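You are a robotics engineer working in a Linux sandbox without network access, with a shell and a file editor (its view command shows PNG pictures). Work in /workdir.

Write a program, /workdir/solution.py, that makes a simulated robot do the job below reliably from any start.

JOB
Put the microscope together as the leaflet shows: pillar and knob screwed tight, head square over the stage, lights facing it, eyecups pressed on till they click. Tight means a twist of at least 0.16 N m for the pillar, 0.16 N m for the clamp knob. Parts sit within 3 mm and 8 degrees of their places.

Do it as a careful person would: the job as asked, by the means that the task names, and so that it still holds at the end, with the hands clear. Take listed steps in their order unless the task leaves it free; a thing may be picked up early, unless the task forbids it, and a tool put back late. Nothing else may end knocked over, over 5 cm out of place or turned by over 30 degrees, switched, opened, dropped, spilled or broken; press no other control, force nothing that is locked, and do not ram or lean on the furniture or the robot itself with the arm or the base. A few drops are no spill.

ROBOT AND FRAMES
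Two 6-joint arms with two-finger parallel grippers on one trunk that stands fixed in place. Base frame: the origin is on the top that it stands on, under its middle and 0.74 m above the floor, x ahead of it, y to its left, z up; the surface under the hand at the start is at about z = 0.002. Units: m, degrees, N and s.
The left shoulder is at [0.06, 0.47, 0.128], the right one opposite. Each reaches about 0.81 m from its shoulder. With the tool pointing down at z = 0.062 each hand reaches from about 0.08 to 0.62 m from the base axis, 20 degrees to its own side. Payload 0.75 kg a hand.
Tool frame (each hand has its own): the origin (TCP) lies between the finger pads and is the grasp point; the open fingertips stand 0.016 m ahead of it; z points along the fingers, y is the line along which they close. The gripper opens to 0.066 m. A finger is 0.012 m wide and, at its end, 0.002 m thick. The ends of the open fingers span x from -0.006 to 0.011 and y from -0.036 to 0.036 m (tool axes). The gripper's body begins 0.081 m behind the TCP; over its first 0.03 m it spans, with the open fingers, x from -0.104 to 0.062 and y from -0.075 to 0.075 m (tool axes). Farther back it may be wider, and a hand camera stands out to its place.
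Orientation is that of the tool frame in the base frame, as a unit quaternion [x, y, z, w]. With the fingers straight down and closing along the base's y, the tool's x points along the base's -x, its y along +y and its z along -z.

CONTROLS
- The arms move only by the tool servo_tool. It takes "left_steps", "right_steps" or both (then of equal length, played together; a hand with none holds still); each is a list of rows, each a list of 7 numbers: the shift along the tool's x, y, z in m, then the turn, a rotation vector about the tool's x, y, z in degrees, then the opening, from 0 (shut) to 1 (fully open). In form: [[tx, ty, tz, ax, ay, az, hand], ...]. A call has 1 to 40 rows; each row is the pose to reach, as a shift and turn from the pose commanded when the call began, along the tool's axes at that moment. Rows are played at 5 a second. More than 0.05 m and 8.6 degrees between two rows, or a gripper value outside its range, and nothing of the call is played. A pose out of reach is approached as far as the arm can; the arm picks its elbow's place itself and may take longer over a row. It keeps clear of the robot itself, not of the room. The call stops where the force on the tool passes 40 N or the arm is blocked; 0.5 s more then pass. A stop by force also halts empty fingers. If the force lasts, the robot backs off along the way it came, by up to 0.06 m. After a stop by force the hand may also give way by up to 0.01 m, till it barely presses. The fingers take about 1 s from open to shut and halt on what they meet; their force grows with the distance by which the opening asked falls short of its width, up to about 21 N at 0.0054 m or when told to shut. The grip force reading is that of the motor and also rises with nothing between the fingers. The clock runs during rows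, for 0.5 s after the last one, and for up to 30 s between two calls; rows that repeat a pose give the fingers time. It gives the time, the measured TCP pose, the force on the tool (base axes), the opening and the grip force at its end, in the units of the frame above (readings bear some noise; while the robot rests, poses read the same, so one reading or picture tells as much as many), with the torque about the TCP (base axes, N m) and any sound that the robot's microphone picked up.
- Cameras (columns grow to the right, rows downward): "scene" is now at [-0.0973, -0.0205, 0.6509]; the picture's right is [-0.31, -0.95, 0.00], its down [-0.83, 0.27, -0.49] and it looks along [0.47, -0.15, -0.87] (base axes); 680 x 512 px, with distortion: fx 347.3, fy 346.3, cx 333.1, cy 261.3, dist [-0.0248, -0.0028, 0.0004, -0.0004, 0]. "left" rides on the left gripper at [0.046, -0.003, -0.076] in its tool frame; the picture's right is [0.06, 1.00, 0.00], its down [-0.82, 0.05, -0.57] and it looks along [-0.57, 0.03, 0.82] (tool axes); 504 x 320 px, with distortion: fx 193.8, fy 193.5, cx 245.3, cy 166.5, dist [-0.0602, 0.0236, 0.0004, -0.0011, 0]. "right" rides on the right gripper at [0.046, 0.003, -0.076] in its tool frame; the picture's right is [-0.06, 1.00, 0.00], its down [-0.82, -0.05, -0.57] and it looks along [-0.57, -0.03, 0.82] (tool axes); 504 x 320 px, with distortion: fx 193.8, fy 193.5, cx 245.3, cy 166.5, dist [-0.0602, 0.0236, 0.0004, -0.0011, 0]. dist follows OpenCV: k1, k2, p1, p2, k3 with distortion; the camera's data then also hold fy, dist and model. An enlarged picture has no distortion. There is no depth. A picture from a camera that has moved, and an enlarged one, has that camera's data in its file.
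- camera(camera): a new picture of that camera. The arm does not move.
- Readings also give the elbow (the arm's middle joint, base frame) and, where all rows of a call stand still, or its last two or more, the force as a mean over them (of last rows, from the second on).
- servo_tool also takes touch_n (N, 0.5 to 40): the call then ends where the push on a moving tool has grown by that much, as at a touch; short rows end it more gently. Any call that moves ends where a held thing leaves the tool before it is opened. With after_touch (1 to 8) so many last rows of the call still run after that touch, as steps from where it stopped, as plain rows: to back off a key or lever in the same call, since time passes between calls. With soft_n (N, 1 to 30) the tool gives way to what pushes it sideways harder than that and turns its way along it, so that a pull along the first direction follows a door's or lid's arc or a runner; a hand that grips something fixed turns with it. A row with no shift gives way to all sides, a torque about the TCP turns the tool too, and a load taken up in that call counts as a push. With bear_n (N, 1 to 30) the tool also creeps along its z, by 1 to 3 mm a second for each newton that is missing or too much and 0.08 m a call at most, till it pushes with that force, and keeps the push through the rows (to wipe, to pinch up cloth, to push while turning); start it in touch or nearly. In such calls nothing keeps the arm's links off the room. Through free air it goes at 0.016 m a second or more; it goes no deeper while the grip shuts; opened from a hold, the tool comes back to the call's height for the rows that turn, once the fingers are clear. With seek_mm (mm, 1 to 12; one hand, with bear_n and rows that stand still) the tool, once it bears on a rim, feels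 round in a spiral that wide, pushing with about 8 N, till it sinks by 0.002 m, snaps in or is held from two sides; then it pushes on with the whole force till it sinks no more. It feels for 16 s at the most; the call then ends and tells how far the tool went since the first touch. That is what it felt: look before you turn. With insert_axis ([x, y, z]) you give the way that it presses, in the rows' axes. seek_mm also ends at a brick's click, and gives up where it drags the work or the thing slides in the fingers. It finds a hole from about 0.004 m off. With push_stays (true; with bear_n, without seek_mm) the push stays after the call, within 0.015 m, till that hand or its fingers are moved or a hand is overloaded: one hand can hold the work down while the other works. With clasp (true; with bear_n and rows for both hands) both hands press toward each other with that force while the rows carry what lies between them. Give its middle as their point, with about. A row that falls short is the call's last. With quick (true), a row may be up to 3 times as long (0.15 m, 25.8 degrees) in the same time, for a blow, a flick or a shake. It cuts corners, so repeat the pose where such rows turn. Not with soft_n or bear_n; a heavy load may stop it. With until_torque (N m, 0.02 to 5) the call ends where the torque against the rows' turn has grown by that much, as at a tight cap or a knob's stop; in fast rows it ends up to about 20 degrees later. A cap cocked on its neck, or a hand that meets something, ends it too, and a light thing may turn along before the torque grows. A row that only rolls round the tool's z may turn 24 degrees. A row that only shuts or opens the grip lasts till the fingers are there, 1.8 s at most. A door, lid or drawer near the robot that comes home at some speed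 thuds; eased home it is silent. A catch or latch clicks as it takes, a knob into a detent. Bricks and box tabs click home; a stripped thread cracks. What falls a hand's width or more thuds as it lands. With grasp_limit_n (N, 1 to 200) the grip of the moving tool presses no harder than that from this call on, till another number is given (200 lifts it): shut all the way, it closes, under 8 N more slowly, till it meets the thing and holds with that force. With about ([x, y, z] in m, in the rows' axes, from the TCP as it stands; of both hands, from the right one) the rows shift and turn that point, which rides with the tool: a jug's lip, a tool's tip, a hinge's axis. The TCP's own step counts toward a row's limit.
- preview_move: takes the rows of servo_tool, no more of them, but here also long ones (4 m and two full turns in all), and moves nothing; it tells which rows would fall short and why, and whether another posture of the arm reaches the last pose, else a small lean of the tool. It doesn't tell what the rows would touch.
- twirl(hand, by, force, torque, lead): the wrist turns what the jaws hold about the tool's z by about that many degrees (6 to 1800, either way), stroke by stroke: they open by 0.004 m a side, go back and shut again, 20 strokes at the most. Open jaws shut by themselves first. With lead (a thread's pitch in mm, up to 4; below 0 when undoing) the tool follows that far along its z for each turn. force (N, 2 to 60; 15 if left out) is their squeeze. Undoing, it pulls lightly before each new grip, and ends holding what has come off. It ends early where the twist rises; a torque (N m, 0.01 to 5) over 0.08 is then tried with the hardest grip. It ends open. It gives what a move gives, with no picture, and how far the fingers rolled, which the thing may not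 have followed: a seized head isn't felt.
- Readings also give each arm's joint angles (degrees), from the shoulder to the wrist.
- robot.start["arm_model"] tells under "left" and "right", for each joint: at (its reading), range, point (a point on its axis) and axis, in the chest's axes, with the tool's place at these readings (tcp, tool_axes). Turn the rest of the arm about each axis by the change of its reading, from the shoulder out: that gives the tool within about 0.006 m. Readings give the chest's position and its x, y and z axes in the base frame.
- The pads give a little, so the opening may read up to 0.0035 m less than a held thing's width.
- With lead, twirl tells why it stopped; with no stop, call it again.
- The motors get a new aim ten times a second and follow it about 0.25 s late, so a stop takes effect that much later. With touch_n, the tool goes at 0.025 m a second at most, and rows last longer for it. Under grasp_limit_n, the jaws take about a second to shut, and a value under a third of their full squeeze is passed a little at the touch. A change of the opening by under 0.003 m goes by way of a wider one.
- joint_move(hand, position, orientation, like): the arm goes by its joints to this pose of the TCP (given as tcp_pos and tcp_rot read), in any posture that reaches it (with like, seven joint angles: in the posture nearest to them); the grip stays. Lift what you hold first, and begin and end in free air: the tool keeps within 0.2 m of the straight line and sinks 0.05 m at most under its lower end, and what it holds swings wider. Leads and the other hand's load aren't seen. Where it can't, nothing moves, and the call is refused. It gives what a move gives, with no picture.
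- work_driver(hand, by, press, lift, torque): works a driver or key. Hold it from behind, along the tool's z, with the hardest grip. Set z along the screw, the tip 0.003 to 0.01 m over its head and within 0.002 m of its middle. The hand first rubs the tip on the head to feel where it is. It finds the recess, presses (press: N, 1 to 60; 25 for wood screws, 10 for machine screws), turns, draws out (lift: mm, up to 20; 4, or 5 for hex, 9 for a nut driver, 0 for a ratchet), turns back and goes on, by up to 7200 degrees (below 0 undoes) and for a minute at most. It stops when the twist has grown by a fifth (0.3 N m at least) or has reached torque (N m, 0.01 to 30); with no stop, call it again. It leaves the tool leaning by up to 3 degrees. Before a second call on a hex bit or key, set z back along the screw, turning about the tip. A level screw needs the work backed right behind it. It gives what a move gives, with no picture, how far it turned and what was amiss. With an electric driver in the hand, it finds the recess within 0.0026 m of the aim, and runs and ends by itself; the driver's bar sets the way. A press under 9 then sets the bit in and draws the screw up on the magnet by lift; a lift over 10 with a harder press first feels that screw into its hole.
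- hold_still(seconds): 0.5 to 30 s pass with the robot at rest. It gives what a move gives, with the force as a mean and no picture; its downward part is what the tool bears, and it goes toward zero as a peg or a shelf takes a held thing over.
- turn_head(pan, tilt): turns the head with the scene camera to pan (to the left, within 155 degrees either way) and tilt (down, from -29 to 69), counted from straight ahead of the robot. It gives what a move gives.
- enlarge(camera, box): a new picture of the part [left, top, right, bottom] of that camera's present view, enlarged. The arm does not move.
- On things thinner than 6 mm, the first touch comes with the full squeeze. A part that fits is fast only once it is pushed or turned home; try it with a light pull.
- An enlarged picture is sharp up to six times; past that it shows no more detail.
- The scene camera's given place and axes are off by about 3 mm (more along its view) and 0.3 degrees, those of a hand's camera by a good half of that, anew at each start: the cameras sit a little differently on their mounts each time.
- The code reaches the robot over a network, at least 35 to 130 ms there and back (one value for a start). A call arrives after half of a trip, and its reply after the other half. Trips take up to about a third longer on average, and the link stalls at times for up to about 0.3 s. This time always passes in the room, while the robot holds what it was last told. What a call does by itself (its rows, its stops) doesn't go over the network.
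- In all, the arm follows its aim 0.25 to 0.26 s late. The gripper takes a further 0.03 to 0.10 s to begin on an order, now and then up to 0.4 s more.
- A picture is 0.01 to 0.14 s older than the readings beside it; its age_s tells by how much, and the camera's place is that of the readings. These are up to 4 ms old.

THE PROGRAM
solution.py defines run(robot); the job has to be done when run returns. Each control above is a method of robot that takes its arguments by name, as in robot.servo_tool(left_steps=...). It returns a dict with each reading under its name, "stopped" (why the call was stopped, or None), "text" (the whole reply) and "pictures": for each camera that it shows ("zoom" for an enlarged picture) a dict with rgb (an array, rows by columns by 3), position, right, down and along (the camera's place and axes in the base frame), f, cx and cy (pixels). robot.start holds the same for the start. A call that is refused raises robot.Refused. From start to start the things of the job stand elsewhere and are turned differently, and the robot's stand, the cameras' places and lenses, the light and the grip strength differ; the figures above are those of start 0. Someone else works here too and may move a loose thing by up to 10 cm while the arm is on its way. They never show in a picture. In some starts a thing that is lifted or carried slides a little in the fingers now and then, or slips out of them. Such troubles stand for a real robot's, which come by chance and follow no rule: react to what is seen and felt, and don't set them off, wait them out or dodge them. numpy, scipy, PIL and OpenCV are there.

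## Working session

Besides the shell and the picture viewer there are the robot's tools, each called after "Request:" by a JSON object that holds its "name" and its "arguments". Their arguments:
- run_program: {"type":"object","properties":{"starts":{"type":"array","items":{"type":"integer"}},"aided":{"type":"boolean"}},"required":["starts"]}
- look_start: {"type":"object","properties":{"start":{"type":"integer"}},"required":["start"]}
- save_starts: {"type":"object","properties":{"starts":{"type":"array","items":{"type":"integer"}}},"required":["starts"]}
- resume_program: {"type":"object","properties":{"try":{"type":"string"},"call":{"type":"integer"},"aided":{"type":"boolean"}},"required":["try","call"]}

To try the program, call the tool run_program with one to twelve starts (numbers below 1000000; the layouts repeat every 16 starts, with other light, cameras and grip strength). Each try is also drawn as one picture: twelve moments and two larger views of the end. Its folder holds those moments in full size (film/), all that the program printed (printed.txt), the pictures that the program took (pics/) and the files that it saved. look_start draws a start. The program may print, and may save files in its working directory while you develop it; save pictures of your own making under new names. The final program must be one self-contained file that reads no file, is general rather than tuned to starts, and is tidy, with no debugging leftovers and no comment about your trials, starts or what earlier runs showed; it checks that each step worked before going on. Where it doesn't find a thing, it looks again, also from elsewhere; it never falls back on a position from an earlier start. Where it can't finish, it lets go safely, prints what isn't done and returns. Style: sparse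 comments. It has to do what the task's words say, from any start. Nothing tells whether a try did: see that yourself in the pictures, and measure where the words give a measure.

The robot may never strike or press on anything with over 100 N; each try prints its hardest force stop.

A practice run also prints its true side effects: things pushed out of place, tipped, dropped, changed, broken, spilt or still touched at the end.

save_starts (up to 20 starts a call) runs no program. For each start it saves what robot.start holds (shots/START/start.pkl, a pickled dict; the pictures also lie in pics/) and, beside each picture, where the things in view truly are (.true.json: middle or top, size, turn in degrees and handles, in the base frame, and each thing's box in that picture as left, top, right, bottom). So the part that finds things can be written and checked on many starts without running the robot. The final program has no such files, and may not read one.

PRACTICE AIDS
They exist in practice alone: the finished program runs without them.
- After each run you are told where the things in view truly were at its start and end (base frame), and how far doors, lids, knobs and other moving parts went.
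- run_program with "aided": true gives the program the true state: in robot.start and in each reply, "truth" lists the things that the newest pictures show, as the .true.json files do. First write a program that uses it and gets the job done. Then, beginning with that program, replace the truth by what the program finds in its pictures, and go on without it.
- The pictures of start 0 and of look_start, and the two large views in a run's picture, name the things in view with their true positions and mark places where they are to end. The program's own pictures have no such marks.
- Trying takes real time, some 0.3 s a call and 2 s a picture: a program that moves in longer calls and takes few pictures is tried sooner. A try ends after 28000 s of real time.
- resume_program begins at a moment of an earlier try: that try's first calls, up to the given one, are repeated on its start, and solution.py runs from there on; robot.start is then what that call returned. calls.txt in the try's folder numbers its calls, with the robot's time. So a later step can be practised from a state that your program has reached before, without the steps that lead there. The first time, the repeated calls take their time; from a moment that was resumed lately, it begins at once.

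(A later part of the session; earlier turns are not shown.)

```bash
cd /workdir; cat src/j_hands.py; cat dev/hook.py
```

```text
# ---------------------------------------------------------------- picking and placing

LEAN = {'pillar': 0, 'knob': 0, 'eyecup': 16, 'eyepiece': 23, 'head': 16, 'bracket': 16}
DETOUR = 2.0


def held_doubt(arm, slip=1.0):
    """How a part can have moved between the fingers."""
    pivot = apply(arm.T, vec(0, 0, 0.01)) - arm.held.T[:3, 3]
    return doubt(vec(2.5 * slip, 0.3, 2.5 * slip), vec(0.4, 6 * slip, 0.6), arm.T, pivot)


def distance(a, b):
    return cKDTree(apply(a.T, a.mesh.skin)).query(apply(b.T, b.mesh.skin[::3]))[0].min()


class Handler(Bench):
    def stops(self, part, room, side=None, room_wanted=1):
        """Poses in which the part may be put down for a while, upright or with that side up, each with a cost."""
        up = EZ if side is None else side
        span = np.linalg.norm(apply(resting(part.kind, up), part.mesh.points)[:, :2], axis=1).max()
        places, bare = self.spots
        free = np.array([room.free(np.array([p + EZ * z for z in (0.01, 0.04, 0.08)]), 16) for p in places])
        costs = room_wanted * ramp(free - span, 0.02 + 0.03 * room_wanted, 0.01) + 1.5 * ramp(bare - span, 0.012, -0.005)
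        chosen = []
        for k in np.argsort(costs):
            if bare[k] > 0.6 * span and free[k] > span + 0.012 and all(norm(places[k] - places[j]) > 0.035 for j in chosen):
                chosen.append(k)
        yaws = [0] if part.kind in ROUND and side is None else range(0, 360, 30)
        return [(costs[k], twins(part.kind, resting(part.kind, up, yaw, places[k], TABLE))) for k in chosen[:40] for yaw in yaws]

    def holds(self, part, cramped=False):
        """The holds (an arm and a grasp each) for a part as it lies, and those of them that serve to fit it."""
        holds = [(arm, grasp) for grasp in grasps(part, cramped) for arm in self.arms.values()]
        return holds, [(arm, grasp) for arm, grasp in holds if abs(grasp.lean) <= LEAN.get(part.kind, 180) and grasp.cost < MAKESHIFT]

    def plan(self, part, goals, perches):
        """The cost of taking the part to one of the goals, the first move of that, and whether it is the only one."""
        room = self.room(part)
        start, end = Site(room, part, twins(part.kind, part.T)), Site(room, part, [raised(T, 2 * MM) for T in goals])
        holds, last = self.holds(part)
        direct = best_move(start, end, last)
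        plans = [(direct.cost, direct, True)]
        if direct.cost > DETOUR + 0.5 and best_move(start, Anywhere(), holds).arm:
            ways = [(self.stops(part, room, lying_up(part) if perches else None), last)] if not perches or part.T[2, 2] < 0.9 else []
            if perches:
                ways.append(([(1.0, [raised(T, 2 * MM)]) for T in perches], self.holds(Body(part.mesh, goals[0], kind=part.kind))[1]))
            for stops, onward in ways:
                limit = min(30, *(plan[0] - DETOUR for plan in plans))
                cost, move = best_detour(room, part, start, end, stops, holds, onward, limit)
                plans.append((cost + DETOUR, move, False))
        return min(plans, key=lambda plan: plan[0])

    def aside(self, part, cramped=False, hold=None):
        """A move that puts the part down in the open, upright if that can be done."""
        room = self.room(part)
        holds, last = self.holds(part, cramped)
        start = Anywhere() if hold else Site(room, part, twins(part.kind, part.T))
        last = [(arm, grasp) for arm, grasp in last if arm.side == 'right']
        sides = [None] * (part.kind != 'light') + [part.side if hold else lying_up(part)] * (part.kind in ROUND + ('light',))
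        for side in sides if hold or best_move(start, Anywhere(), holds).arm else []:
            stops = [(cost, poses) for cost, poses in self.stops(part, room, side, 3) if hold or norm(poses[0][:2, 3] - part.T[:2, 3]) > 0.07]
            move = best_detour(room, part, start, Anywhere(), stops, [hold] if hold else holds, last if side is None else holds)[1]
            if move.arm:
                return move
        return Move()

    def resting_on(self, part):
        """The loose parts that would be lifted along with this one."""
        way = cKDTree(np.vstack([apply(raised(part.T, h), part.mesh.skin) for h in (0.005, 0.01, 0.02, 0.035)]))
        return [p for p in self.loose() if p is not part and way.query(apply(p.T, p.mesh.skin), distance_upper_bound=0.01)[0].min() < 1.8 * MM]

    def in_the_way(self, part, cramped):
        """The loose parts without which the fingers would get at this one."""
        near = sorted((p for p in self.loose() if p is not part and distance(p, part) < 0.1), key=lambda p: distance(p, part))
        holds = self.holds(part, cramped)[0]
        for group in [[p] for p in near[:4]] + [near[:k] for k in range(2, len(near) + 1)]:
            if best_move(Site(self.room(part, *group), part, twins(part.kind, part.T)), Anywhere(), holds).arm:
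                yield from group

    def approach(self, part, move):
        """Goes to the part, looks at it closely, and puts the open fingers round it."""
        arm, grasp = move.arm, move.grasp
        self.take_turn(arm)
        part.T, arm.opening, arm.grasp = move.start, grasp.opening, grasp
        self.intent, earlier = grasp.tool_at(part), self.portrait(part)
        self.carry(arm, backed(self.intent, grasp.standoff))
        self.watch()
        for distance in (grasp.standoff, 0.018):
            arm.settle(backed(grasp.tool_at(part), distance), 2.5)
            unsure = lying_doubt(part) * 2 if part.parent is None else doubt(1, 1)
            self.look(arm, {part: unsure}, corners(part), earlier, 0.5)
        T = grasp.tool_at(part)
        arm.settle(backed(T, 0.018), min(2.5, (grasp.opening - grasp.width) / MM / 4))
        arm.glide(backed(T, 0.006), 0.006)
        arm.settle(backed(T, 0.005), 1.2)
        arm.glide(T, 0.003, touching=True)

    def pick(self, part, move):
        arm, grasp = move.arm, move.grasp
        self.approach(part, move)
        arm.grip(0)
        if not -0.005 < arm.width - grasp.width < 0.003:
            raise Lost(part, 'was missed')
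        part.side = lying_up(part)
        part.attach(arm.hand)
        closing = part.local[1, :3] * (1, 1, 0) if part.kind in ROUND + ('light',) else grasp.closing
        point, R = apply(part.local, grasp.point * MM), swing(part.local[:3, :3] @ closing, EY)
        part.local, arm.held = pose(R, point * (1, 0, 1) - R @ point) @ part.local, part

    def lift(self, arm, height):
        """Goes straight up that far, or as far as the arm can."""
        for share in (1, 0.75, 0.5, 0.25):
            if arm.line(arm.T, raised(arm.T, share * height), -3):
                return arm.glide(raised(arm.T, share * height), 0.008, touching=True)

    def hover(self, arm, host, seat, height):
        """Holds the part over its seat on the host, as both cameras see them."""
        part = arm.held
        target = lambda h: raised(host.T @ seat, h) @ inv(part.local)
        self.intent = target(0)
        self.carry(arm, target(height + 0.012))
        if not host.mesh:
            self.watch()
        for slip, h in ((1, height + 0.012), (0.15, height), (0.1, height)):
            arm.settle(target(h), 2)
            subjects = {part: held_doubt(arm, slip)} | ({host: doubt(0.8, 0.8), self.base: BASE_DOUBT} if host.mesh else {})
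            self.look(arm, subjects, np.vstack([corners(part), apply(host.T @ seat, part.mesh.points[::5])]))
            d = gap(arm.T, target(h))
            if (h == height or not host.mesh) and norm(d[:2]) < 3 * MM and np.degrees(norm(d[3:])) < 2.5:
                break
        q = arm.joints(target(0), 0)
        fingers, rest = (0, 0) if q is None else self.room(part).around(arm, q, (arm.grasp.opening, arm.width), TABLE - 1.5 * MM)
        if fingers < 1.2 * MM or rest < 3 * MM:
            raise Trouble(f'the {part.kind} sits badly in the fingers')

    def lower(self, arm, host, seat, entry, rest=0.0, newtons=5):
        """Lets the part down past the rim at the entry height; gives the height at which it came to rest."""
        part = arm.held
        target = lambda h: raised(host.T @ seat, h) @ inv(part.local)
        height = lambda: part.T[2, 3] - (host.T @ seat)[2, 3]
        arm.glide(target(entry + 0.005), 0.006)
        arm.settle(target(entry + 0.004), 0.9 if host.mesh else 2, part.local[:3, 3])
        arm.glide(target(max(entry - 0.004, rest - 0.001)), 0.003, touching=True)
        before = np.inf
        while rest - 0.006 < height() < before - 1.5 * MM:
            before = height()
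            arm.press(newtons)
        return height()

    def let_go(self, arm, parent=None):
        part, arm.held = arm.held, None
        part.attach(parent)
        arm.relax()
        arm.grip(arm.grasp.opening)
        self.back_off(arm)

    def back_off(self, arm):
        for share in (1, 0.75, 0.5):
            if arm.line(arm.T, backed(arm.T, share * arm.grasp.standoff), -3):
                return arm.glide(backed(arm.T, share * arm.grasp.standoff), 0.012)

    def set_down(self, arm, T):
        part, table = arm.held, Body()
        self.hover(arm, table, T, 0.01)
        if self.lower(arm, table, T, 0.002, newtons=2) > 0.008:
            raise Trouble(f'something is under the {part.kind}')
        self.let_go(arm)
        self.look(arm, {part: lying_doubt(part)}, corners(part), least=0.6)
        self.inspected.append(part)

    def put_aside(self, arm):
        """Puts down what the hand holds, as it holds it now."""
        grasp = copy(arm.grasp)
        grasp.tool = inv(arm.held.local)
        move = self.aside(arm.held, hold=(arm, grasp))
        if not move.arm:
            move = self.aside(arm.held, hold=(arm, arm.grasp))
        if not move.arm:
            raise Trouble(f'there is no place for the {arm.held.kind}')
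        self.set_down(arm, move.end)


# ---- development only
import pickle, os, time, glob, traceback
np.set_printoptions(precision=1, suppress=True, linewidth=200)
KIND={'microscope base':'base','gooseneck light':'light','stage plate':'plate','focus bracket':'bracket','microscope head':'head','eyepiece':'eyepiece','pillar':'pillar','clamp knob':'knob','eyecup':'eyecup'}
LOG = open('log.txt', 'w')
def log(*a): print(f'[{Spy.n} {Spy.t:.0f}s]', *a, file=LOG, flush=True)
class Spy:
    n = 0; t = 0; truth = []; views = []
    def __init__(self, robot): self.r = robot; self.start = robot.start; self.Refused = robot.Refused
    def __getattr__(self, name):
        def call(**k):
            try: r = getattr(self.r, name)(**k)
            except self.Refused as e:
                Spy.n += 1; log('REFUSED', name, e); raise
            Spy.n += 1; Spy.t = r.get('time_s', Spy.t)
            if r.get('truth') and k.get('camera') == 'scene':
                Spy.truth = r['truth']
            if name not in ('camera', 'enlarge', 'turn_head'):
                extra = {a: np.round(b, 2).tolist() if isinstance(b, list) else b for a, b in k.items() if not a.endswith('steps') and a not in ('grasp_limit_n', 'insert_axis')}
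                s = 'left' if 'left_steps' in k or k.get('hand') == 'left' else 'right'
                keep = [l for l in r['text'].splitlines() if not l.startswith(('left', 'right', 'chest', 'head pan', 'truth', 'time_s'))]
                if extra or r.get('stopped') or keep:
                    log('    >', name, extra, 'F', r.get(s + '_mean force', r[s + '_force']), 'Tq', r[s + '_torque'], 'w', r[s + '_grip_width'], '|', ' / '.join(keep)[:400])
            return r
        return call
def draw(view, bodies, others=(), k=1):
    im = (np.clip(view.rgb * 0.85, 0, 1) ** 0.7 * 255).astype(np.uint8)
    im = cv2.resize(im, None, fx=k, fy=k, interpolation=cv2.INTER_CUBIC)
    for b in bodies:
        o = Outline(view, b, list(bodies) + list(others), spacing=5, most=500)
        o.search(3)
        for p, t, fa in zip(o.at, o.match(1.2)[1], o.faint):
            cv2.circle(im, tuple(np.round(((p + .5) * k - .5) * 16).astype(int)), 12, ((0, 255, 255) if fa else (0, 255, 0)) if t > .25 else ((255, 0, 255) if fa else (255, 0, 0)), -1, cv2.LINE_AA, 4)
    return im
def strip(ims, name, h=320):
    ims = [cv2.resize(i, (i.shape[1] * h // i.shape[0], h), interpolation=cv2.INTER_AREA) for i in ims]
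    cv2.imwrite(name, np.hstack(ims)[..., ::-1])
def pr(d): return f'{d[:3] * 1000} {np.degrees(d[3:])}'
def wrap_log(cls, name, after=None, before=None):
    f = getattr(cls, name)
    def g(self, *a, **k):
        t0 = time.process_time()
        if before: before(self, *a, **k)
        r = f(self, *a, **k)
        if after:
            cpu = time.process_time() - t0
            log(name, after(self, r, *a), f'cpu {cpu:.0f}' * (cpu > 3))
        return r
    setattr(cls, name, g)
wrap_log(Bench, 'sight', before=lambda s, arm, views, *a: setattr(Spy, 'views', views))
_look = Bench.look
def look(self, arm, subjects, *a, **k):
    T0 = arm.T; L = {b: b.local for b in subjects}; q = None
    try:
        q = _look(self, arm, subjects, *a, **k)
        log('  look', arm.side[0], 'hand', pr(gap(T0, arm.T)), '|', ' | '.join(f'{b.kind} q={q[b]:.2f} {pr(gap(L[b], b.local))}' for b in subjects))
        return q
    finally:
        strip([draw(v, self.parts + arm.fingers, self.robot_bodies()) for v in Spy.views], f'look{Spy.n:04d}{"x" * (q is None)}.jpg')
Bench.look = look
_map_of = map_of
def map_of(*a):
    Spy.top = _map_of(*a); return Spy.top
def show_map(s, r, *a):
    strip([draw(Spy.top, s.parts, s.robot_bodies())], f'map{Spy.n:04d}.jpg', 800)
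    return 'missing ' + str([p.kind for p in s.missing])
def mv(m): return f'{m.arm.side} lean {m.grasp.lean} depth {m.grasp.depth} open {m.grasp.opening*1000:.0f} ' + (f'q {m.arm.joints(m.start @ m.grasp.tool)}' if m.start is not None else '') + (f' -> {m.arm.joints(m.end @ m.grasp.tool)} end {m.end[:3,3]*1000}' if m.end is not None else '') if m.arm else 'none'
def truth(bench, parts):
    if not Spy.truth: return
    bench.robot.camera(camera='scene')
    for p in parts:
        ts = [t for t in Spy.truth if KIND.get(t['name']) == p.kind]
        if ts:
            t = min(ts, key=lambda t: norm(vec(*t['centre']) - p.middle))
            log('      truth', p.kind, 'est-true', (p.middle - t['centre']) * 1000, 'true', t['centre'], 'yaw', t.get('yaw'), f'(est {heading(p.T[:3,0]):.1f})', 'tilt', t.get('tilt'), f'(est {angle(p.T[:3,2],EZ):.1f})', t.get('foot_top_z'))
for n in 'survey', 'review', 'search': wrap_log(Bench, n, show_map)
wrap_log(Bench, 'calibrate', lambda s, r, arm: f'{arm.side} {arm.error[:6]} {arm.error[6:9]*1000} eye {arm.eye.local[:3,3]*1000}')
wrap_log(Bench, 'inspect', lambda s, r, p: truth(s, [p]))
wrap_log(Handler, 'plan', lambda s, r, part, *a: f'{part.kind} at {part.middle*1000} cost {r[0]:.2f} direct {r[2]} ' + mv(r[1]))
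wrap_log(Handler, 'aside', lambda s, r, part, *a: f'{part.kind} at {part.middle*1000} ' + mv(r))
wrap_log(Handler, 'pick', lambda s, r, part, m: f'{part.kind} width {m.arm.width*1000:.1f} of {m.grasp.width*1000:.1f}')
wrap_log(Handler, 'lower', lambda s, r, *a: f'{r*1000:.1f}', before=lambda s, arm, *a, **k: (log('  before lower: in hand', arm.held.local[:3,3]*1000, np.degrees(np.arcsin(arm.held.local[:2,2]))), truth(s, [arm.held, s.base])))
wrap_log(Handler, 'set_down', lambda s, r, arm, T: truth(s, [s.latest]))
wrap_log(Job, 'catches', lambda s, r, *a: r)
wrap_log(Job, 'click', lambda s, r, *a: r)
wrap_log(Job, 'screw', lambda s, r, *a: r)
wrap_log(Job, 'fasten', lambda s, r, arm, seat: (truth(s, [seat.part, s.base]), seat.kind, seat.miss(seat.part)[0] * 1000, np.round(seat.miss(seat.part)[1:], 1))[1:])
wrap_log(Job, 'recover', before=lambda s, e: log('RECOVER', repr(e), '\n' + ''.join(traceback.format_tb(e.__traceback__)[-3:])))
wrap_log(Job, 'step', before=lambda s, seats: (log('==== STEP', seats[0].kind), save(s, 'step_' + seats[0].kind)))
wrap_log(Arm, 'roll', lambda s, r, *a: f'{r} q5 {s.q[5]:.0f} T {s.T[:3,3]*1000} tq {s.torque[2]} F {s.force} w {s.width*1000:.1f}')
_glide = Arm.glide
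def glide(self, T, *a, **k):
    d0 = gap(self.T, T); _glide(self, T, *a, **k); log('      glide', pr(d0), '->', pr(gap(self.T, T)), 'F', self.force)
Arm.glide = glide
ALL_MESHES = dict(MESHES, palm=PALM, f0=FINGERS[0], f1=FINGERS[1], link=LINK)
def save(bench, name):
    class P(pickle.Pickler):
        def persistent_id(self, o):
            if isinstance(o, Spy): return ('robot',)
            if isinstance(o, Mesh): return ('mesh', [k for k, m in ALL_MESHES.items() if m is o][0])
            if isinstance(o, type) and o.__name__ in globals() and globals()[o.__name__] is o and o.__module__ == Bench.__module__: return ('cls', o.__name__)
    with open(f'{name}_{Spy.n}.pkl', 'wb') as f: P(f).dump(bench)
def load(robot, path):
    class U(pickle.Unpickler):
        def persistent_load(self, p): return robot if p[0] == 'robot' else ALL_MESHES[p[1]] if p[0] == 'mesh' else globals()[p[1]]
    path = glob.glob('/workdir/runs/' + path)[0]
    b = U(open(path, 'rb')).load(); Spy.n = int(path.split('_')[-1][:-4])
    r = robot.hold_still(seconds=0.5)
    for arm in b.arms.values(): old = arm.q; arm.read(r); arm.aim = arm.aim + arm.q - old
    return b
RESUME = None
_run = run
def run(robot):
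    robot = Spy(robot)
    try:
        if RESUME:
            job = load(robot, RESUME); job.assemble(); job.leave()
        else: _run(robot)
    except Exception:
        log(traceback.format_exc()); raise
    log('END')
```

```bash
cd /workdir; cat src/k_job.py; cat dev/build.sh dev/sub.py dev/looks.py dev/off.py
```

```text
# ---------------------------------------------------------------- the job

PITCH = {'pillar': 1.5 * MM, 'knob': 1.25 * MM}
TIGHT, WRIST = 0.25, 160
MOST_SETBACKS, MOST_MOVES = 14, 60


def place(x, y, z, yaw=0):
    return pose(rot(EZ, yaw), vec(x, y, z) * MM)


class Seat:
    """Where a part belongs on its host, and the heights over that at which it enters and at which it rests unforced."""

    def __init__(self, kind, below, local, entry, rest=0.0):
        self.kind, self.below, self.local, self.entry, self.rest = kind, below, local, entry * MM, rest * MM
        self.part, self.fast = None, False

    @property
    def T(self):
        return (self.below.part or self.below).T @ self.local

    def miss(self, part):
        """How far the part is off this seat: its shift, and its tilt and turn in degrees."""
        d = inv(self.T) @ part.T
        turn = 0 if self.kind in ROUND else wrap(2 * heading(d[:3, 0])) / 2 if self.kind == 'head' else heading(d[:3, 0])
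        return d[:3, 3], angle(d[:3, 2], EZ), turn

    def holds(self, part):
        offset, tilt, turn = self.miss(part)
        offset[2] -= np.clip(offset[2], 0, self.rest)
        return norm(offset) < 2.4 * MM and tilt < 6 and abs(turn) < (20 if self.kind == 'light' else 4)


def seats_on(base):
    """The leaflet's steps, each a list of seats."""
    ground = Seat('base', None, None, 0)
    ground.part = base
    bracket = Seat('bracket', ground, place(0, STAGE, 115.3), 53)
    head = Seat('head', bracket, place(0, 0, -12.3), 42.3)
    eyepieces = [Seat('eyepiece', head, place(x, 0, 84.2), 18.8) for x in (-TUBE, TUBE)]
    return [[Seat('plate', ground, place(0, STAGE, 18.7), 2.5)],
            [Seat('light', ground, place(x, STAGE, 19.8, yaw), 9) for x, yaw in ((SOCKET, 180), (-SOCKET, 0))],
            [Seat('pillar', ground, place(0, STUD, 20.7), 10, 4.5)],
            [bracket], [Seat('knob', ground, place(0, STUD, 160), 9, 8)], [head], eyepieces,
            [Seat('eyecup', seat, place(0, 0, 32.8), 6.4, 3) for seat in eyepieces]]


class Job(Handler):
    def __init__(self, robot):
        super().__init__(robot)
        self.steps = seats_on(self.base)
        self.seats = [seat for step in self.steps for seat in step]
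        self.intent = self.latest = None

    def guesses(self):
        seats = [s for s in self.seats if not s.part and s.below.part in self.parts]
        return super().guesses() + [(s.kind, s.T) for s in seats]

    def take_stock(self):
        """Notes which seats are filled."""
        for seat in self.seats:
            if seat.part and (seat.part.parent is None or not seat.below.part):
                seat.part.attach(None)
                seat.part, seat.fast = None, False
            if not seat.part and seat.below.part in self.parts:
                for part in self.loose():
                    if part.kind == seat.kind and seat.holds(part) and not seat.part:
                        part.attach(seat.below.part)
                        seat.part, seat.fast = part, not seat.rest

    def regrip(self, arm, T, newtons):
        """Lets go of a screwed part, winds the wrist back, and takes hold again at this tool pose."""
        arm.grip(arm.grasp.width + 0.011)
        arm.roll(-WRIST)
        arm.settle(pose(tool_axes(-EZ, arm.T[:3, 1]), T[:3, 3]), 1.3)
        arm.grip(0, newtons)

    def catches(self, arm):
        """Starts the thread, and tries it with a light pull."""
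        arm.roll(WRIST, 12, until_torque=0.1)
        T = arm.T
        arm.glide(raised(T, 0.004), 0.003, touching=True)
        caught = arm.T[2, 3] < T[2, 3] + 2.2 * MM
        arm.relax()
        return caught

    def screw(self, arm, seat):
        """Runs the part down its thread, stroke by stroke, and tightens it."""
        pitch, stopped = PITCH[seat.kind], False
        grip, left = seat.T @ shift(0, 0, arm.grasp.tool[2, 3]), np.clip(seat.miss(arm.held)[0][2], 0, seat.rest - pitch)
        for _ in range(int(seat.rest / pitch * 1.2) + 7):
            self.regrip(arm, raised(grip, max(left, 0)), 200 if stopped else 8)
            if stopped:
                if arm.roll(arm.q[5] + 70, 2, until_torque=TIGHT):
                    arm.grip(arm.grasp.opening)
                    arm.held.T = seat.T
                    return True
                arm.grip(0, 8)
            before = arm.q[5]
            stopped = arm.roll(WRIST, until_torque=0.1)
            left -= (arm.q[5] - before) / 360 * pitch
        return False

    def click(self, arm):
        for newtons in (10, 15, 20, 25):
            if not arm.clicked:
                arm.press(newtons)
        return arm.clicked

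    def insert(self, arm, seat, goal):
        """Puts the held part into its seat, or on its thread."""
        part, host, screwed = arm.held, seat.below.part, seat.kind in SCREWED
        local = inv(host.T) @ goal
        if screwed:
            local = local @ pose(rot(EZ, arm.near(goal @ inv(part.local))[5] + WRIST - 10))
        height = lambda: seat.miss(part)[0][2]
        enough = seat.rest + max(2.5 * MM, (seat.entry - seat.rest) / 2)
        for attempt in range(3):
            self.hover(arm, host, local, seat.entry + 0.008)
            if screwed and angle(part.local[:3, 2], -EZ) > 4.5 + len(self.shunned):
                raise Trouble(f'the {seat.kind} sits crooked in the fingers')
            arm.clicked = False
            self.lower(arm, host, local, seat.entry, seat.rest, 3 if screwed else 5)
            if height() > enough and attempt:
                arm.press(6, seek_mm=6)
            if height() < enough and (not screwed or self.catches(arm)):
                return
            arm.relax()
            self.lift(arm, seat.entry + 0.012 - height())
        raise Trouble(f'the {seat.kind} does not go in')

    def fasten(self, arm, seat):
        """Screws or presses the part home if it needs that, lets go, and looks whether it sits right."""
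        part, seat.part = arm.held, arm.held
        fast = self.screw(arm, seat) if seat.kind in SCREWED else self.click(arm) if seat.kind == 'eyecup' else True
        seat.fast = fast
        self.let_go(arm, seat.below.part)
        self.look(arm, {part: doubt(2, 3), self.base: BASE_DOUBT}, corners(part))
        if not (fast and seat.rest) and not seat.holds(part):
            part.attach(None)
            raise Trouble(f'the {seat.kind} does not sit right')
        if not fast:
            raise Trouble(f'the {seat.kind} is not fast yet')

    def size_up(self, part):
        if part not in self.inspected and (part.kind == 'light' or abs(part.T[2, 2]) < 0.9):
            self.inspect(part)

    def choose(self, seats):
        """The next move toward filling one of these empty seats: a part, its move, and whether that leads to a seat."""
        kind, goals = seats[0].kind, [T for seat in seats for T in twins(seat.kind, seat.T)]
        perches = [T @ pose(rot(EZ, a)) for T in goals for a in (90, 180, 270) if kind == 'light']
        parts = sorted((p for p in self.loose() if p.kind == kind), key=lambda p: (p is not self.latest, len(self.resting_on(p))))
        for other in self.resting_on(parts[0]):
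            self.size_up(other)
            move = self.aside(other)
            if move.arm:
                return other, move, False
        for part in parts:
            self.size_up(part)
            cost, move, direct = self.plan(part, goals, perches)
            if move.arm:
                return part, move, direct
        crowd = sorted((p for p in self.loose() if norm(p.middle - goals[0][:3, 3]) < 0.2 and p.kind != kind), key=lambda p: -p.middle[2])
        for cramped in (False, True):
            for part in parts:
                first = crowd if part is self.latest and not cramped else [part]
                for other in itertools.chain(first, self.in_the_way(part, cramped)):
                    move = self.aside(other, cramped)
                    if move.arm:
                        return other, move, False
        raise Trouble(f'the {kind} cannot be taken')

    def step(self, seats):
        """Makes one move toward finishing these seats."""
        for arm in self.arms.values():
            if arm.held:
                return self.put_aside(arm)
        if self.base in self.missing:
            return self.search('base')
        for seat in seats:
            if seat.part and not seat.fast:
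                site = Site(self.room(seat.part), seat.part, twins(seat.kind, seat.part.T))
                move = best_move(site, Anywhere(), self.holds(seat.part)[1])
                if not move.arm:
                    raise Trouble(f'the {seat.kind} cannot be taken')
                self.pick(seat.part, move)
                move.arm.clicked = False
                return self.fasten(move.arm, seat)
        seats = [seat for seat in seats if not seat.part]
        if not any(p.kind == seats[0].kind for p in self.loose()):
            return self.search(seats[0].kind)
        part, move, direct = self.choose(seats)
        self.latest, arm = part, move.arm
        self.pick(part, move)
        self.lift(arm, max([0.03] + [s.entry + 0.012 for s in seats if norm(s.miss(part)[0]) < s.entry + 0.01 and s.kind == part.kind]))
        seat = min(seats, key=lambda s: norm(s.T[:3, 3] - move.end[:3, 3]))
        if norm(seat.T[:3, 3] - move.end[:3, 3]) > 0.005:
            return self.set_down(arm, move.end)
        self.insert(arm, seat, raised(move.end, -2 * MM))
        if direct:
            return self.fasten(arm, seat)
        self.let_go(arm)
        self.look(arm, {part: doubt(2, 3)}, corners(part))

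    def withdraw(self, arm):
        """Gets the hand clear after a setback, leaving a seated part where it is."""
        arm.read(self.robot.hold_still(seconds=0.5))
        part = arm.held
        seat = next((s for s in self.seats if part and s.part is part), None)
        if seat:
            self.let_go(arm, seat.below.part)
        elif part and arm.width > arm.grasp.width * 0.5 and arm.opening == 0:
            arm.relax()
            self.lift(arm, 0.065)
        elif arm.grasp and arm.T[2, 3] < 0.28:
            if part:
                arm.held = None
                self.forget(part)
            arm.relax()
            arm.grip(max(arm.opening, arm.grasp.opening))
            self.back_off(arm)

    def recover(self, trouble):
        if self.intent is not None:
            self.shunned.append(self.intent)
        self.intent = None
        for arm in self.arms.values():
            self.withdraw(arm)
        if isinstance(trouble, Lost) and trouble.part in self.loose():
            self.forget(trouble.part)
        self.review()

    def assemble(self):
        setbacks, trouble, checked = 0, None, False
        for _ in range(MOST_MOVES):
            try:
                if trouble:
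                    self.recover(trouble)
                trouble = None
                self.take_stock()
                open_steps = [seats for seats in self.steps if not all(seat.fast for seat in seats)]
                if open_steps:
                    checked = False
                    self.step(open_steps[0])
                elif checked:
                    return
                else:
                    self.review()
                    checked = True
            except (Trouble, self.robot.Refused) as error:
                print(f'Setback: {error}.')
                setbacks, trouble = setbacks + 1, error
                if setbacks > MOST_SETBACKS:
                    return

    def leave(self):
        """Empties the hands and takes them away."""
        for arm in self.arms.values():
            for action in self.withdraw, self.put_aside, self.park:
                try:
                    if arm.held or action == self.park:
                        action(arm)
                except (Trouble, self.robot.Refused) as error:
                    print(f'While leaving: {error}.')


def run(robot):
    job = Job(robot)
    try:
        job.survey()
        job.assemble()
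        job.leave()
    except (Trouble, robot.Refused) as error:
        print(f'Could not begin: {error}.')
    undone = [seat.kind for seat in job.seats if not seat.fast]
    print('Not fitted: ' + ', '.join(undone) + '.' if undone else 'The microscope is put together.')
#!/bin/sh
cd /workdir && cat src/*.py "$@" > solution.py && python -m py_compile solution.py
def sub(path, *pairs):
    path='/workdir/'+path
    s=open(path).read()
    for a,b in zip(pairs[::2],pairs[1::2]):
        if isinstance(a,tuple): a=s[s.index(a[0]):s.index(a[1],s.index(a[0]))] if a[1] else s[s.index(a[0]):]
        assert a in s,(path,a)
        s=s.replace(a,b)
    open(path,'w').write(s)
import sys,glob,cv2,re,os,numpy as np
if os.path.exists('/tmp/a.png'): os.remove('/tmp/a.png')
d=sys.argv[1]; num=lambda f:int(re.findall(r'look(\d+)',f)[0])
fs=sorted(glob.glob(f'/workdir/runs/{d}/look*.jpg'))
if ',' in sys.argv[2]: fs=[f for f in fs if num(f) in eval(sys.argv[2])]
else: fs=[f for f in fs if int(sys.argv[2])<=num(f)<=int(sys.argv[-1])]
ims=[cv2.putText(cv2.imread(f),str(num(f)),(5,20),0,.7,(0,0,255),2) for f in fs]
W=max(i.shape[1] for i in ims)
cv2.imwrite('/tmp/a.png',np.vstack([np.pad(i,((0,0),(0,W-i.shape[1]),(0,0))) for i in ims]))
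import os; os.environ['OMP_NUM_THREADS']=os.environ['OPENBLAS_NUM_THREADS']='1'
exec(open('/workdir/dev/lib.py').read())
class Fake:
    def __init__(s,n): s.start=pickle.load(open(f'/workdir/shots/{n}/start.pkl','rb'))
def offline(n):
    b=Job(Fake(n)); L=pickle.load(open(f'/workdir/dev/layout{n}.pkl','rb'))
    
    for k,T in L['parts']:
        p=next(p for p in b.missing if p.kind==k); p.T=T; b.missing.remove(p); b.parts.append(p)
    b.walls=L['walls']; b.spots=L['spots']; b.scene=Body(None,L['cam'])
    for arm in b.arms.values():
        T=pointing_down(arm.side,PARK[arm.side]); arm.note(T,arm.joints(T))
    def inspect(p):
        t=cKDTree(np.vstack([apply(o.T,o.mesh.skin) for o in b.parts if o.kind=='rack']))
        while lowest(p)<0 or (t.query(apply(p.T,p.mesh.skin))[0]<0.0012).sum()>6: p.T=shift(unit(b.scene.T[:3,3]-p.middle)*0.0005)@p.T
        b.inspected.append(p)
    b.inspect=inspect
    return b
ALL_MESHES = dict(MESHES, palm=PALM, f0=FINGERS[0], f1=FINGERS[1], link=LINK)
def load(path):
    class U(pickle.Unpickler):
        def persistent_load(self, p): return None if p[0] == 'robot' else ALL_MESHES[p[1]] if p[0] == 'mesh' else globals()[p[1]]
    return U(open(glob.glob('/workdir/runs/'+path)[0], 'rb')).load()
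def S(x,y,z,yaw=0): return pose(rot(EZ,yaw),vec(x,y,z)*MM)
```

```bash
cd /workdir; grep -v "roll\|truth base" runs/020_start2/log.txt | cut -c1-200 | sed -n 1,110p; cat dev/x.py
```

```text
[15 5s] survey missing [] cpu 25
[15 5s] ==== STEP plate
[15 5s] plan plate at [255.2  78.1   5. ] cost 2.64 direct True right lean 7.5 depth 3.0 open 66 q [ 68.   50.   50.9   6.6  74.3 127.2] -> [ 56.4   1.5 127.    7.9  47.  124.3] end [ 219.3 -191.    2
[18 36s] calibrate right [ 0.9 -0.1  0.1 -1.9 -2.  -3. ] [-0.2 -0.1 -1. ] eye [ 45.2   2.2 -72.3] 
[22 42s]       glide [1.7 3.5 4.2] [ 0.2 -0.  -0.3] -> [ 0.4 -0.2  1. ] [ 0.2 -0.  -0.2] F [-3.9 -8.7 -0.9]
[24 42s]   look r hand [-0.9  1.3  0.1] [ 0.  -0.4  0.2] | plate q=0.97 [-0.3 -0.2  0.2] [ 0.1 -0.2  2.6]
[25 44s]       glide [ -0.5   1.  -20.7] [0.2 0.1 2.2] -> [-0.3  0.3  0.4] [ 0.  -0.   0.5] F [-0.4  1.9  2.4]
[27 44s]   look r hand [ 0.   0.2 -0.4] [-0.  -0.1  0.2] | plate q=0.97 [-0.  -0.1  0.2] [-0.2  0.3  1.6]
[28 46s]       glide [-0.1  0.2  1. ] [-0.1  0.4  1.9] -> [-1.8 -0.5 -0.2] [-0.1 -0.1  0.2] F [-5.5 -8.6 -0.6]
[29 47s]       glide [-1.8 -0.5 -0.2] [-0.1 -0.1  0.2] -> [1.2 0.8 3.5] [ 0.6  0.1 -0.4] F [4.1 8.2 0.4]
[30 48s]       glide [1.2 0.8 3.5] [ 0.6  0.1 -0.4] -> [0.8 1.3 4.7] [ 0.5 -0.3 -0.1] F [-0.1 -0.1 -1.9]
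[31 49s]       glide [0.8 1.3 4.7] [ 0.5 -0.3 -0.1] -> [-2.6 -1.   0.3] [-0.2  0.2  0.1] F [ 0.4  1.2 -2.8]
[32 50s]       glide [-2.6 -1.   0.3] [-0.2  0.2  0.1] -> [-0.5  1.3  1.3] [ 0.1 -0.2  0.1] F [ 5.1 11.1 -1.4]
[33 51s]       glide [ -1.5   2.6 -10.6] [ 0.1 -0.2  0.1] -> [-0.7 -0.  -7.1] [-0.4  0.4 -0. ] F [-0.5 -1.6  1.8]
[34 52s]       glide [-0.8  0.1 -8.1] [-0.4  0.4 -0. ] -> [ 0.5 -0.4  1.2] [-0.  -0.1 -0.2] F [-3.  -6.1  1.3]
[35 53s]       glide [ 0.1  0.2 -3.8] [-0.  -0.1 -0.2] -> [ 0.  -0.4 -0.7] [-0.  -0.1 -0.1] F [ 0.1 -0.5  1.6]
[36 55s] pick plate width 58.4 of 59.6 
[37 56s]       glide [ 0.  0. 30.] [0. 0. 0.] -> [0.2 0.4 3.9] [ 0.2 -0.1  0.1] F [ 0.6  0.3 -2.8]
[39 60s]       glide [-1.  -1.2 -3.7] [-0.9  0.2  0.2] -> [0.9 0.9 0.7] [ 0.1 -0.1 -0.1] F [-0.1 -0.1  2.8]
[42 60s]   look r hand [-1.1  0.1 -0.8] [-0.6  0.5 -0.2] | plate q=0.93 [ 0.1 -0.1 -0.2] [-0.2 -1.2 -0.1] | base q=0.77 [-0.4  0.1  0. ] [0.  0.  0.1]
[43 62s]       glide [  1.8   0.4 -10.7] [ 1.8 -0.   0.2] -> [-1.  -1.1  0.5] [ 0.1  0.2 -0.1] F [0.  1.3 2.4]
[46 62s]   look r hand [ 0.3  0.2 -0.3] [-0.2  0.1 -0. ] | plate q=0.85 [-0.  -0.  -0.1] [-0.1  0.1 -0. ] | base q=0.80 [ 0.1 -0.   0.1] [ 0.   0.  -0.1]
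[46 62s]   before lower: in hand [-1.1 -0.1 19.2] [ 8.8 -0.3]
[47 62s]       truth plate est-true [ 2.2  0.2 -1.5] true [0.218, -0.19, 0.036] yaw -24.0 (est -73.0) tilt 1 (est 0.2) [0.032, 0.041]
[48 64s]       glide [-1.2 -1.2 -2.2] [ 0.2  0.2 -0.1] -> [-0.1 -0.3 -1.2] [ 0.1  0.1 -0. ] F [0.5 2.4 0.3]
[49 65s]       glide [-0.1 -0.3 -2.2] [ 0.1  0.1 -0. ] -> [0.4 0.3 0.2] [-0.2  0.3 -0. ] F [-0.1  2.3  1.7]
[50 66s]       glide [ 0.4  0.3 -7.3] [-0.2  0.3 -0. ] -> [-0.1 -0.4 -0.3] [-0.1 -0.4  0.2] F [-2.6 -1.5  2.7]
[51 68s]     > servo_tool {'bear_n': 5} F [-2.98, -1.55, 6.08] Tq [0.0, -0.05, -0.04] w 0.0584 | 
[51 68s] lower -1.0 
[54 72s]       glide [ 2.3 -5.7 39.5] [0. 0. 0.] -> [-2.1  0.1 -3.3] [-0.1  0.2  0.3] F [ 0.1  0.6 -3.4]
[57 72s]   look r hand [ 0.3  0.4 -0.1] [-0.2  0.   0.2] | plate q=0.90 [ 0.8  0.1 -0.9] [ 0.8 -0.9  0.1] | base q=0.85 [-0.3  0.1  0. ] [-0.   0.   0.1]
[58 72s]       truth plate est-true [ 1.6  0.3 -2. ] true [0.217, -0.191, 0.025] yaw -23.0 (est -72.9) tilt 0 (est 0.8) [0.021, 0.029]
[58 72s] fasten ('plate', array([-0.2, -0.2, -1.9]), array([0.8, 0. ])) 
[58 72s] ==== STEP light
[63 79s]   look r hand [ 0.5 -0.3  1.2] [ 0.2 -0.1  0.1] | light q=0.89 [ 1.7  0.5 -2.7] [ 0.7  1.9 -0. ]
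[64 79s]       truth light est-true [ 3.1  1.1 -1.2] true [0.39, 0.076, 0.009] yaw 50.0 (est 52.8) tilt 72 (est 71.6) [-0.017, 0.036]
[64 79s] inspect None 
[64 79s] plan light at [393.1  77.1   7.8] cost 6.33 direct False left lean -90.0 depth 7.0 open 32 q [ -58.1   43.3   65.    17.9   78.2 -112.8] -> [-67.   13.9 115.8 -12.8  34.4  33.4] end [200.4  9
[68 98s] calibrate left [-0.1 -0.6 -0.  -1.2  0.2  0.6] [-0.3  0.8  0. ] eye [ 44.9  -2.8 -74.2] 
[72 105s]       glide [-3.9 -0.3  1.9] [ 0.3 -0.1 -0.6] -> [ 3.4 -1.4  6.2] [-0.9 -0.6 -0. ] F [ 2.8 -4.9 -1.3]
[73 106s]       glide [ 3.4 -1.4  6.2] [-0.9 -0.6 -0. ] -> [-1.1  1.2 -0.9] [ 0.2  0.2 -0. ] F [ 0.6 -2.7 -3.5]
[75 106s]   look l hand [ 4.1  3.  -6.4] [ 0.1  0.7 -0.1] | light q=0.93 [-0.2 -0.2  0.4] [-0.5 -1.1 -0. ]
[76 108s]       glide [ -1.2   3.3 -14.9] [ 0.4 -0.7  0.4] -> [-0.4  1.1 -3. ] [0.3 0.3 0.4] F [ 2.1 -2.   1.2]
[78 108s]   look l hand [ 0.6  0.7 -0.8] [0.1 0.2 0.1] | light q=0.94 [ 0.1 -0.   0.2] [0.1 0.3 0. ]
[79 110s]       glide [  1.6   3.5 -13.4] [0.1 0.2 0.2] -> [ 0.1  0.3 -2. ] [0.  0.2 0. ] F [ 0.2 -1.4  1.3]
[80 111s]       glide [ 0.3  0.5 -2.9] [0.  0.2 0. ] -> [ 0.4 -0.6  1.1] [ 0.1 -0.3 -0.4] F [-1.7  1.   1. ]
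[81 112s]       glide [ 1.4  0.6 -3.6] [ 0.1 -0.3 -0.4] -> [-2.2 -0.8  0.1] [-0.4  0.1  0. ] F [-0.4 -1.   1.5]
[82 114s] pick light width 14.5 of 15.6 
[83 115s]       glide [ 0.  0. 30.] [0. 0. 0.] -> [-0.3 -0.5  4.7] [-0.5 -0.3 -0.1] F [-0.4  0.6 -2.9]
[89 122s]   look l hand [ 2.2  4.5 -0.6] [-0.3 -0.2  0.2] | light q=0.89 [0.1 0.1 0.3] [-0.7  0.2 -0.3]
[90 125s]       glide [ -1.   -4.4 -11.6] [ 0.6  0.9 -0.4] -> [-1.2  1.  -0.1] [-0.3  0.  -0.2] F [-2.2  4.8 -0.8]
[93 125s]   look l hand [-1.2  0.9 -0.3] [-0.1  0.1 -0. ] | light q=0.86 [-0.2  0.1 -0. ] [-0.6  0.3  0.1]
[93 125s]   before lower: in hand [26.2  0.2  8. ] [-88.7   0.2]
[94 125s]       truth light est-true [ 2.2  0.7 -2.1] true [0.198, 0.059, 0.021] yaw -81.0 (est -86.0) tilt 72 (est 72.5) [-0.006, 0.048]
[95 127s]       glide [-0.   0.4 -2.7] [-0.5  0.6 -0.2] -> [-1.7  0.1  0.2] [-0.1  0.1  0. ] F [ 0.9 -0.8  0.6]
[96 128s]       glide [-1.7  0.1 -7.8] [-0.1  0.1  0. ] -> [-0.   0.2 -0.4] [ 0.1 -0.2  0.1] F [ 1.2 -1.6  2.7]
[97 130s]     > servo_tool {'bear_n': 2} F [0.42, -0.12, 4.13] Tq [0.19, 0.04, -0.04] w 0.0145 | 
[98 132s]     > servo_tool {'bear_n': 2} F [1.34, -1.27, 4.55] Tq [-0.04, -0.01, 0.08] w 0.0145 | 
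[98 132s] lower -2.7 
[101 135s]       glide [ 0.6 13.2 37.8] [0. 0. 0.] -> [ 1.1 -1.4 -1.5] [-0.6 -0.3  0.1] F [ 1.3 -5.2 -1.1]
[104 135s]   look l hand [-1.4  0.1  0.7] [-0.2  0.  -0. ] | light q=0.94 [-1.2  1.9  0.1] [0.2 0.8 0.5]
[105 135s]       truth light est-true [ 2.2  0.4 -2. ] true [0.196, 0.06, 0.009] yaw -90.0 (est -90.2) tilt 72 (est 71.6) [-0.017, 0.036]
[105 135s] set_down None cpu 3
[105 135s] ==== STEP light
[105 135s] plan light at [198.2  60.4   7. ] cost 2.12 direct True right lean 45.0 depth 7.0 open 32 q [ 71.5  31.9  88.3  16.3  36.7 -24. ] -> [ 71.1  38.1  77.6 -12.  108.6 -16. ] end [ 216.9 -136.8
[112 147s]   look r hand [ 0.1 -0.8 -1.1] [ 0.3 -0.5 -0.1] | light q=0.90 [-0.5 -0.2  1.3] [-0.4 -0.3 -0.2]
[113 149s]       glide [ -0.   14.  -20.9] [-0.2  0.3 -0.4] -> [-2.5  2.4  0. ] [-0.1 -0.   0.1] F [-2.2 -5.3  1.1]
[114 150s]       glide [-2.5  2.4  0. ] [-0.1 -0.   0.1] -> [-0.5 -1.  -0.4] [-0.2  0.3  0.1] F [-2.2 -6.6 -0.2]
[116 150s]   look r hand [ 0.3 -0.7  0.1] [ 0.1 -0.  -0. ] | light q=0.89 [-0.3 -0.1  0.5] [ 0.  -0.3  0.1]
[117 152s]       glide [ -1.    5.  -10.8] [-0.3  0.4  0.1] -> [-0.9 -0.7 -0.5] [-0. -0. -0.] F [-1.6 -4.9  1. ]
[118 153s]       glide [-0.9 -0.3 -1.4] [-0. -0. -0.] -> [0.2 0.3 0.5] [ 0.2 -0.1  0.1] F [-0.1 -1.7  1.6]
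[119 154s]       glide [ 0.3  2.5 -4. ] [ 0.2 -0.1  0.1] -> [ 0.2 -0.4 -1.2] [ 0.2  0.1 -0.1] F [-1.9 -5.5  0.1]
[120 156s] pick light width 14.4 of 15.6 
[121 157s]       glide [ 0.  0. 30.] [0. 0. 0.] -> [1.5 1.8 3.6] [ 0.4 -0.3 -0.2] F [ 1.5  1.2 -1.8]
[125 161s]   look r hand [ 0.2 -1.1  0.6] [ 0.3  0.6 -0.1] | light q=0.81 [-1.7 -0.2  0.1] [ 0.1 -0.8  0.3] | base q=0.85 [-0.2 -0.4  0. ] [-0.   0.  -0.2]
[126 164s]       glide [ -0.3   0.4 -11.1] [-1.7 -0.3 -0.3] -> [-0.1 -0.6 -0.3] [ 0.  -0.2  0.1] F [-2.4 -6.3 -0.3]
[129 164s]   look r hand [ 0.3 -1.6 -0. ] [-0.2  0.2 -0.1] | light q=0.81 [ 0.1 -0.1 -0.1] [0.  0.1 0.1] | base q=0.83 [-0.4 -0.   0. ] [-0.   0.   0.1]
[129 164s]   before lower: in hand [-14.3  -0.3  25.9] [45.3  0.4]
[130 164s]       truth light est-true [ 1.6  0.4 -0.4] true [0.216, -0.147, 0.074] yaw -88.0 (est -88.4) tilt 1 (est 0.5) [0.039, 0.109]
[131 166s]       glide [-0.9  0.9 -3.3] [ 0.3 -0.3  0.2] -> [0.2 0.3 0.2] [0.5 0.  0.4] F [0.2 0.8 1.3]
[132 168s]       glide [ 0.2  0.3 -8.8] [0.5 0.  0.4] -> [ 0.9 -0.9 -3.1] [-0.3  0.2 -0.2] F [0.9 0.4 6.9]
[133 169s]     > servo_tool {'bear_n': 5} F [0.83, 1.9, 6.56] Tq [-0.01, 0.05, 0.02] w 0.0144 | 
[133 169s] lower 7.8 
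[135 172s]       glide [ 0.   0.  13.8] [0. 0. 0.] -> [ 0.2 -0.1  2.5] [ 0.3 -0.5 -0.1] F [ 0.8  0.6 -2.8]
[139 172s]   look r hand [ 0.6 -1.2  0.7] [-0.  -0.1  0.1] | light q=0.81 [-0.1  0.1  0.2] [-0.  -0.1 -0.1] | base q=0.84 [0.3 0.2 0. ] [-0.   0.  -0.1]
[140 175s]       glide [  0.4   1.  -10.6] [ 0.2 -0.2 -0.7] -> [-1.   1.2 -2.2] [-0.1  0.   0. ] F [-1.3 -0.3  2.2]
[143 175s]   look r hand [ 0.5 -1.5  0.1] [-0.   0.1  0. ] | light q=0.80 [-0.   0.  -0.1] [-0.1 -0.1  0. ] | base q=0.80 [-0.1 -0.2  0. ] [ 0.   0.  -0.1]
[143 175s]   before lower: in hand [-14.4  -0.2  26. ] [45.5  0.3]
[144 175s]       truth light est-true [ 1.7 -0.1 -0.5] true [0.217, -0.148, 0.076] yaw -88.0 (est -88.3) tilt 0 (est 0.3) [0.041, 0.111]
[145 177s]       glide [-1.4  2.5 -5.3] [-0.2 -0.1 -0.1] -> [-0.5 -0.6 -1.2] [-0.3 -0.2 -0. ] F [-1.3 -5.7 -0.5]
[146 178s]       glide [-0.5 -0.6 -2.2] [-0.3 -0.2 -0. ] -> [ 0.6 -0.6  1.7] [0.1 0.  0.1] F [0.3 0.6 1.9]
[147 179s]       glide [ 0.6 -0.6  1.7] [0.1 0.  0.1] -> [1.3 0.9 1.5] [ 0.4 -0.1  0.1] F [ 2.6  7.1 -2.3]
[148 180s]       glide [1.3 0.9 1.5] [ 0.4 -0.1  0.1] -> [ 0.3 -0.7 -0.2] [-0.   0.1  0. ] F [-1.  -0.8 -1.9]
[149 181s]       glide [ 0.3 -0.7 -8.2] [-0.   0.1  0. ] -> [ 0.6 -1.3 -0.7] [-0.3 -0.  -0.1] F [-0.3  0.7  1.5]
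[150 183s]     > servo_tool {'bear_n': 5} F [0.26, 2.43, 5.14] Tq [-0.01, 0.1, 0.05] w 0.0144 | 
[151 184s]     > servo_tool {'bear_n': 5} F [0.55, 3.77, 7.71] Tq [0.06, 0.04, 0.04] w 0.0144 | 
[151 184s] lower -0.6 
[154 188s]       glide [-0.2 32.6 32.1] [0. 0. 0.] -> [-1.9  0.5 -1. ] [0.5 0.1 0.5] F [-3.5 -6.8  0.5]
[157 188s]   look r hand [ 1.  -1.1  0.9] [0.1 0.1 0. ] | light q=0.89 [1.4 0.5 0.1] [-0.2 -0.1  0.3] | base q=0.90 [0.2 0.1 0. ] [0.  0.  0.1]
[158 188s]       truth light est-true [ 2.4  0.2 -1.3] true [0.215, -0.146, 0.057] yaw -88.0 (est -88.0) tilt 0 (est 0.5) [0.022, 0.092]
[158 188s] fasten ('light', array([ 0. , -0.2, -0.6]), array([0.4, 0.3])) 
[158 188s] ==== STEP light
[162 192s]   look r hand [-0.8 -1.7  0.7] [-0.   0.   0.1] | light q=0.90 [-1.1  0.5  1.4] [ 0.   2.8 -0.8]
[163 192s]       truth light est-true [ 2.4  1.4 -0.6] true [0.49, 0.093, 0.009] yaw -2.0 (est -2.2) tilt 90 (est 90.0) [-0.002, 0.019]
[163 192s] inspect None 
[163 192s] plan light at [492.4  94.4   8.4] cost 6.56 direct False left lean -75.0 depth 4.5 open 32 q [ -39.    44.7   62.   -11.5   65.6 -122.8] -> [-69.1  29.2  89.6  -4.6  72.5 -29.3] end [178.4 
[168 209s]       glide [5.2 9.6 1.9] [-0.2 -0.8  0.5] -> [0.8 0.9 5.3] [-0.3 -0.1  0.5] F [ 6.1 -6.4  1.5]
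[169 210s]       glide [0.8 0.9 5.3] [-0.3 -0.1  0.5] -> [-4.8 -5.1 -1.2] [ 0.2  0.3 -0.6] F [ 7.1 -5.7  0. ]
[170 211s]       glide [-4.8 -5.1 -1.2] [ 0.2  0.3 -0.6] -> [ 1.  -0.7 -0.4] [-0.2  0.2 -0. ] F [-1.   1.1  0.2]
[172 211s]   look l hand [-1.7 -2.7  1.8] [-0.1  0.3 -0.1] | light q=0.80 [-0.2 -0.9 -0.6] [ 0.3 -0.3  0.3]
def run(robot):
    robot = Spy(robot)
    try:
        job = load(robot, '020_start2/step_head_473*')
        seat = job.steps[4][0]; arm = job.arms['right']
        def yaws():
            robot.camera(camera='scene')
            return {t['name'].split()[-1]: (t['yaw'], t['centre'][1]) for t in Spy.truth if t['name'] in ('clamp knob', 'focus bracket', 'pillar', 'microscope base')}
        log([t for t in (yaws(), Spy.truth)[1] if t['name'] in ('clamp knob', 'focus bracket')])
        site = Site(job.room(seat.part), seat.part, twins(seat.kind, seat.part.T))
        move = best_move(site, Anywhere(), job.holds(seat.part)[1])
        job.pick(seat.part, move)
        def step(d, see=False):
            arm.servo([[0, 0, 0, 0, 0, d, 0]] * 1); arm.aim = arm.aim + np.r_[0, 0, 0, 0, 0, d]
            log('step', d, 'aim', round(arm.aim[5], 1), 'q5', round(arm.q[5], 2), 'tq', arm.torque[2], 'z', round(arm.T[2, 3] * 1000, 1), arm.force, yaws() if see else '')
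            return arm.torque[2]
        step(0, True)
        for k in range(6): step(0.5, k == 5)
        for k in range(4): step(3, k == 3)
        for k in range(20): step(-3, k % 4 == 3)
        for k in range(60):
            if step(2, k % 5 == 0) > 0.5: break
        step(0, True)
        arm.grip(arm.grasp.opening); log(yaws())
        arm.held = None; seat.part.attach(job.base); arm.relax(); job.back_off(arm)
    except Exception:
        log(traceback.format_exc()); raise
```

View /workdir/start0/pics/000_scene.png

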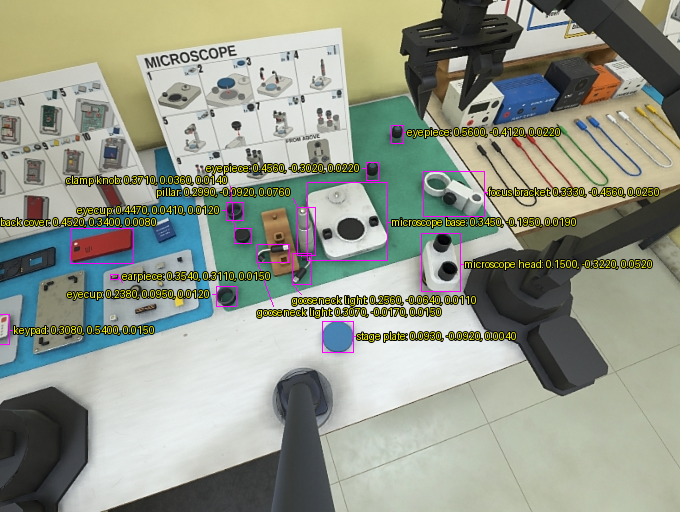

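```bash
cd /workdir/runs/020_start2; ls | grep -v "^look\|pkl" ; sed -n 136,145p calls.txt | cut -c1-600; ls pics | sed -n 100,112p; cat pics/$(ls pics | grep right | grep json | sed -n 12p)
```

```text
calls.txt
film
film.png
log.txt
map0015.jpg
map0525.jpg
map0638.jpg
map0743.jpg
map0782.jpg
map0805.jpg
map0829.jpg
map0854.jpg
map0877.jpg
map0917.jpg
map0937.jpg
map0957.jpg
map0977.jpg
map0997.jpg
map1017.jpg
pics
printed.txt
solution.py
136 172.5 s servo_tool
137 172.6 s camera
138 172.7 s enlarge
139 172.8 s enlarge
140 174.8 s servo_tool
141 174.8 s camera
142 174.9 s enlarge
143 175.0 s enlarge
144 176.3 s camera
145 177.3 s servo_tool
1001_zoom.png
1002_zoom.json
1002_zoom.png
1003_zoom.json
1003_zoom.png
1004_zoom.json
1004_zoom.png
1005_zoom.json
1005_zoom.png
1006_zoom.json
1006_zoom.png
1008_right.json
1008_right.png
{"position": [0.1966, -0.0331, 0.1094], "right": [-0.9864, 0.129, 0.1021], "down": [0.1522, 0.4812, 0.8632], "along": [0.0622, 0.8671, -0.4943], "f": 193.8, "cx": 245.3, "cy": 166.5, "fy": 193.5, "dist": [-0.0602, 0.0236, 0.0004, -0.0011, 0], "model": "radial", "age_s": 0.043}
```

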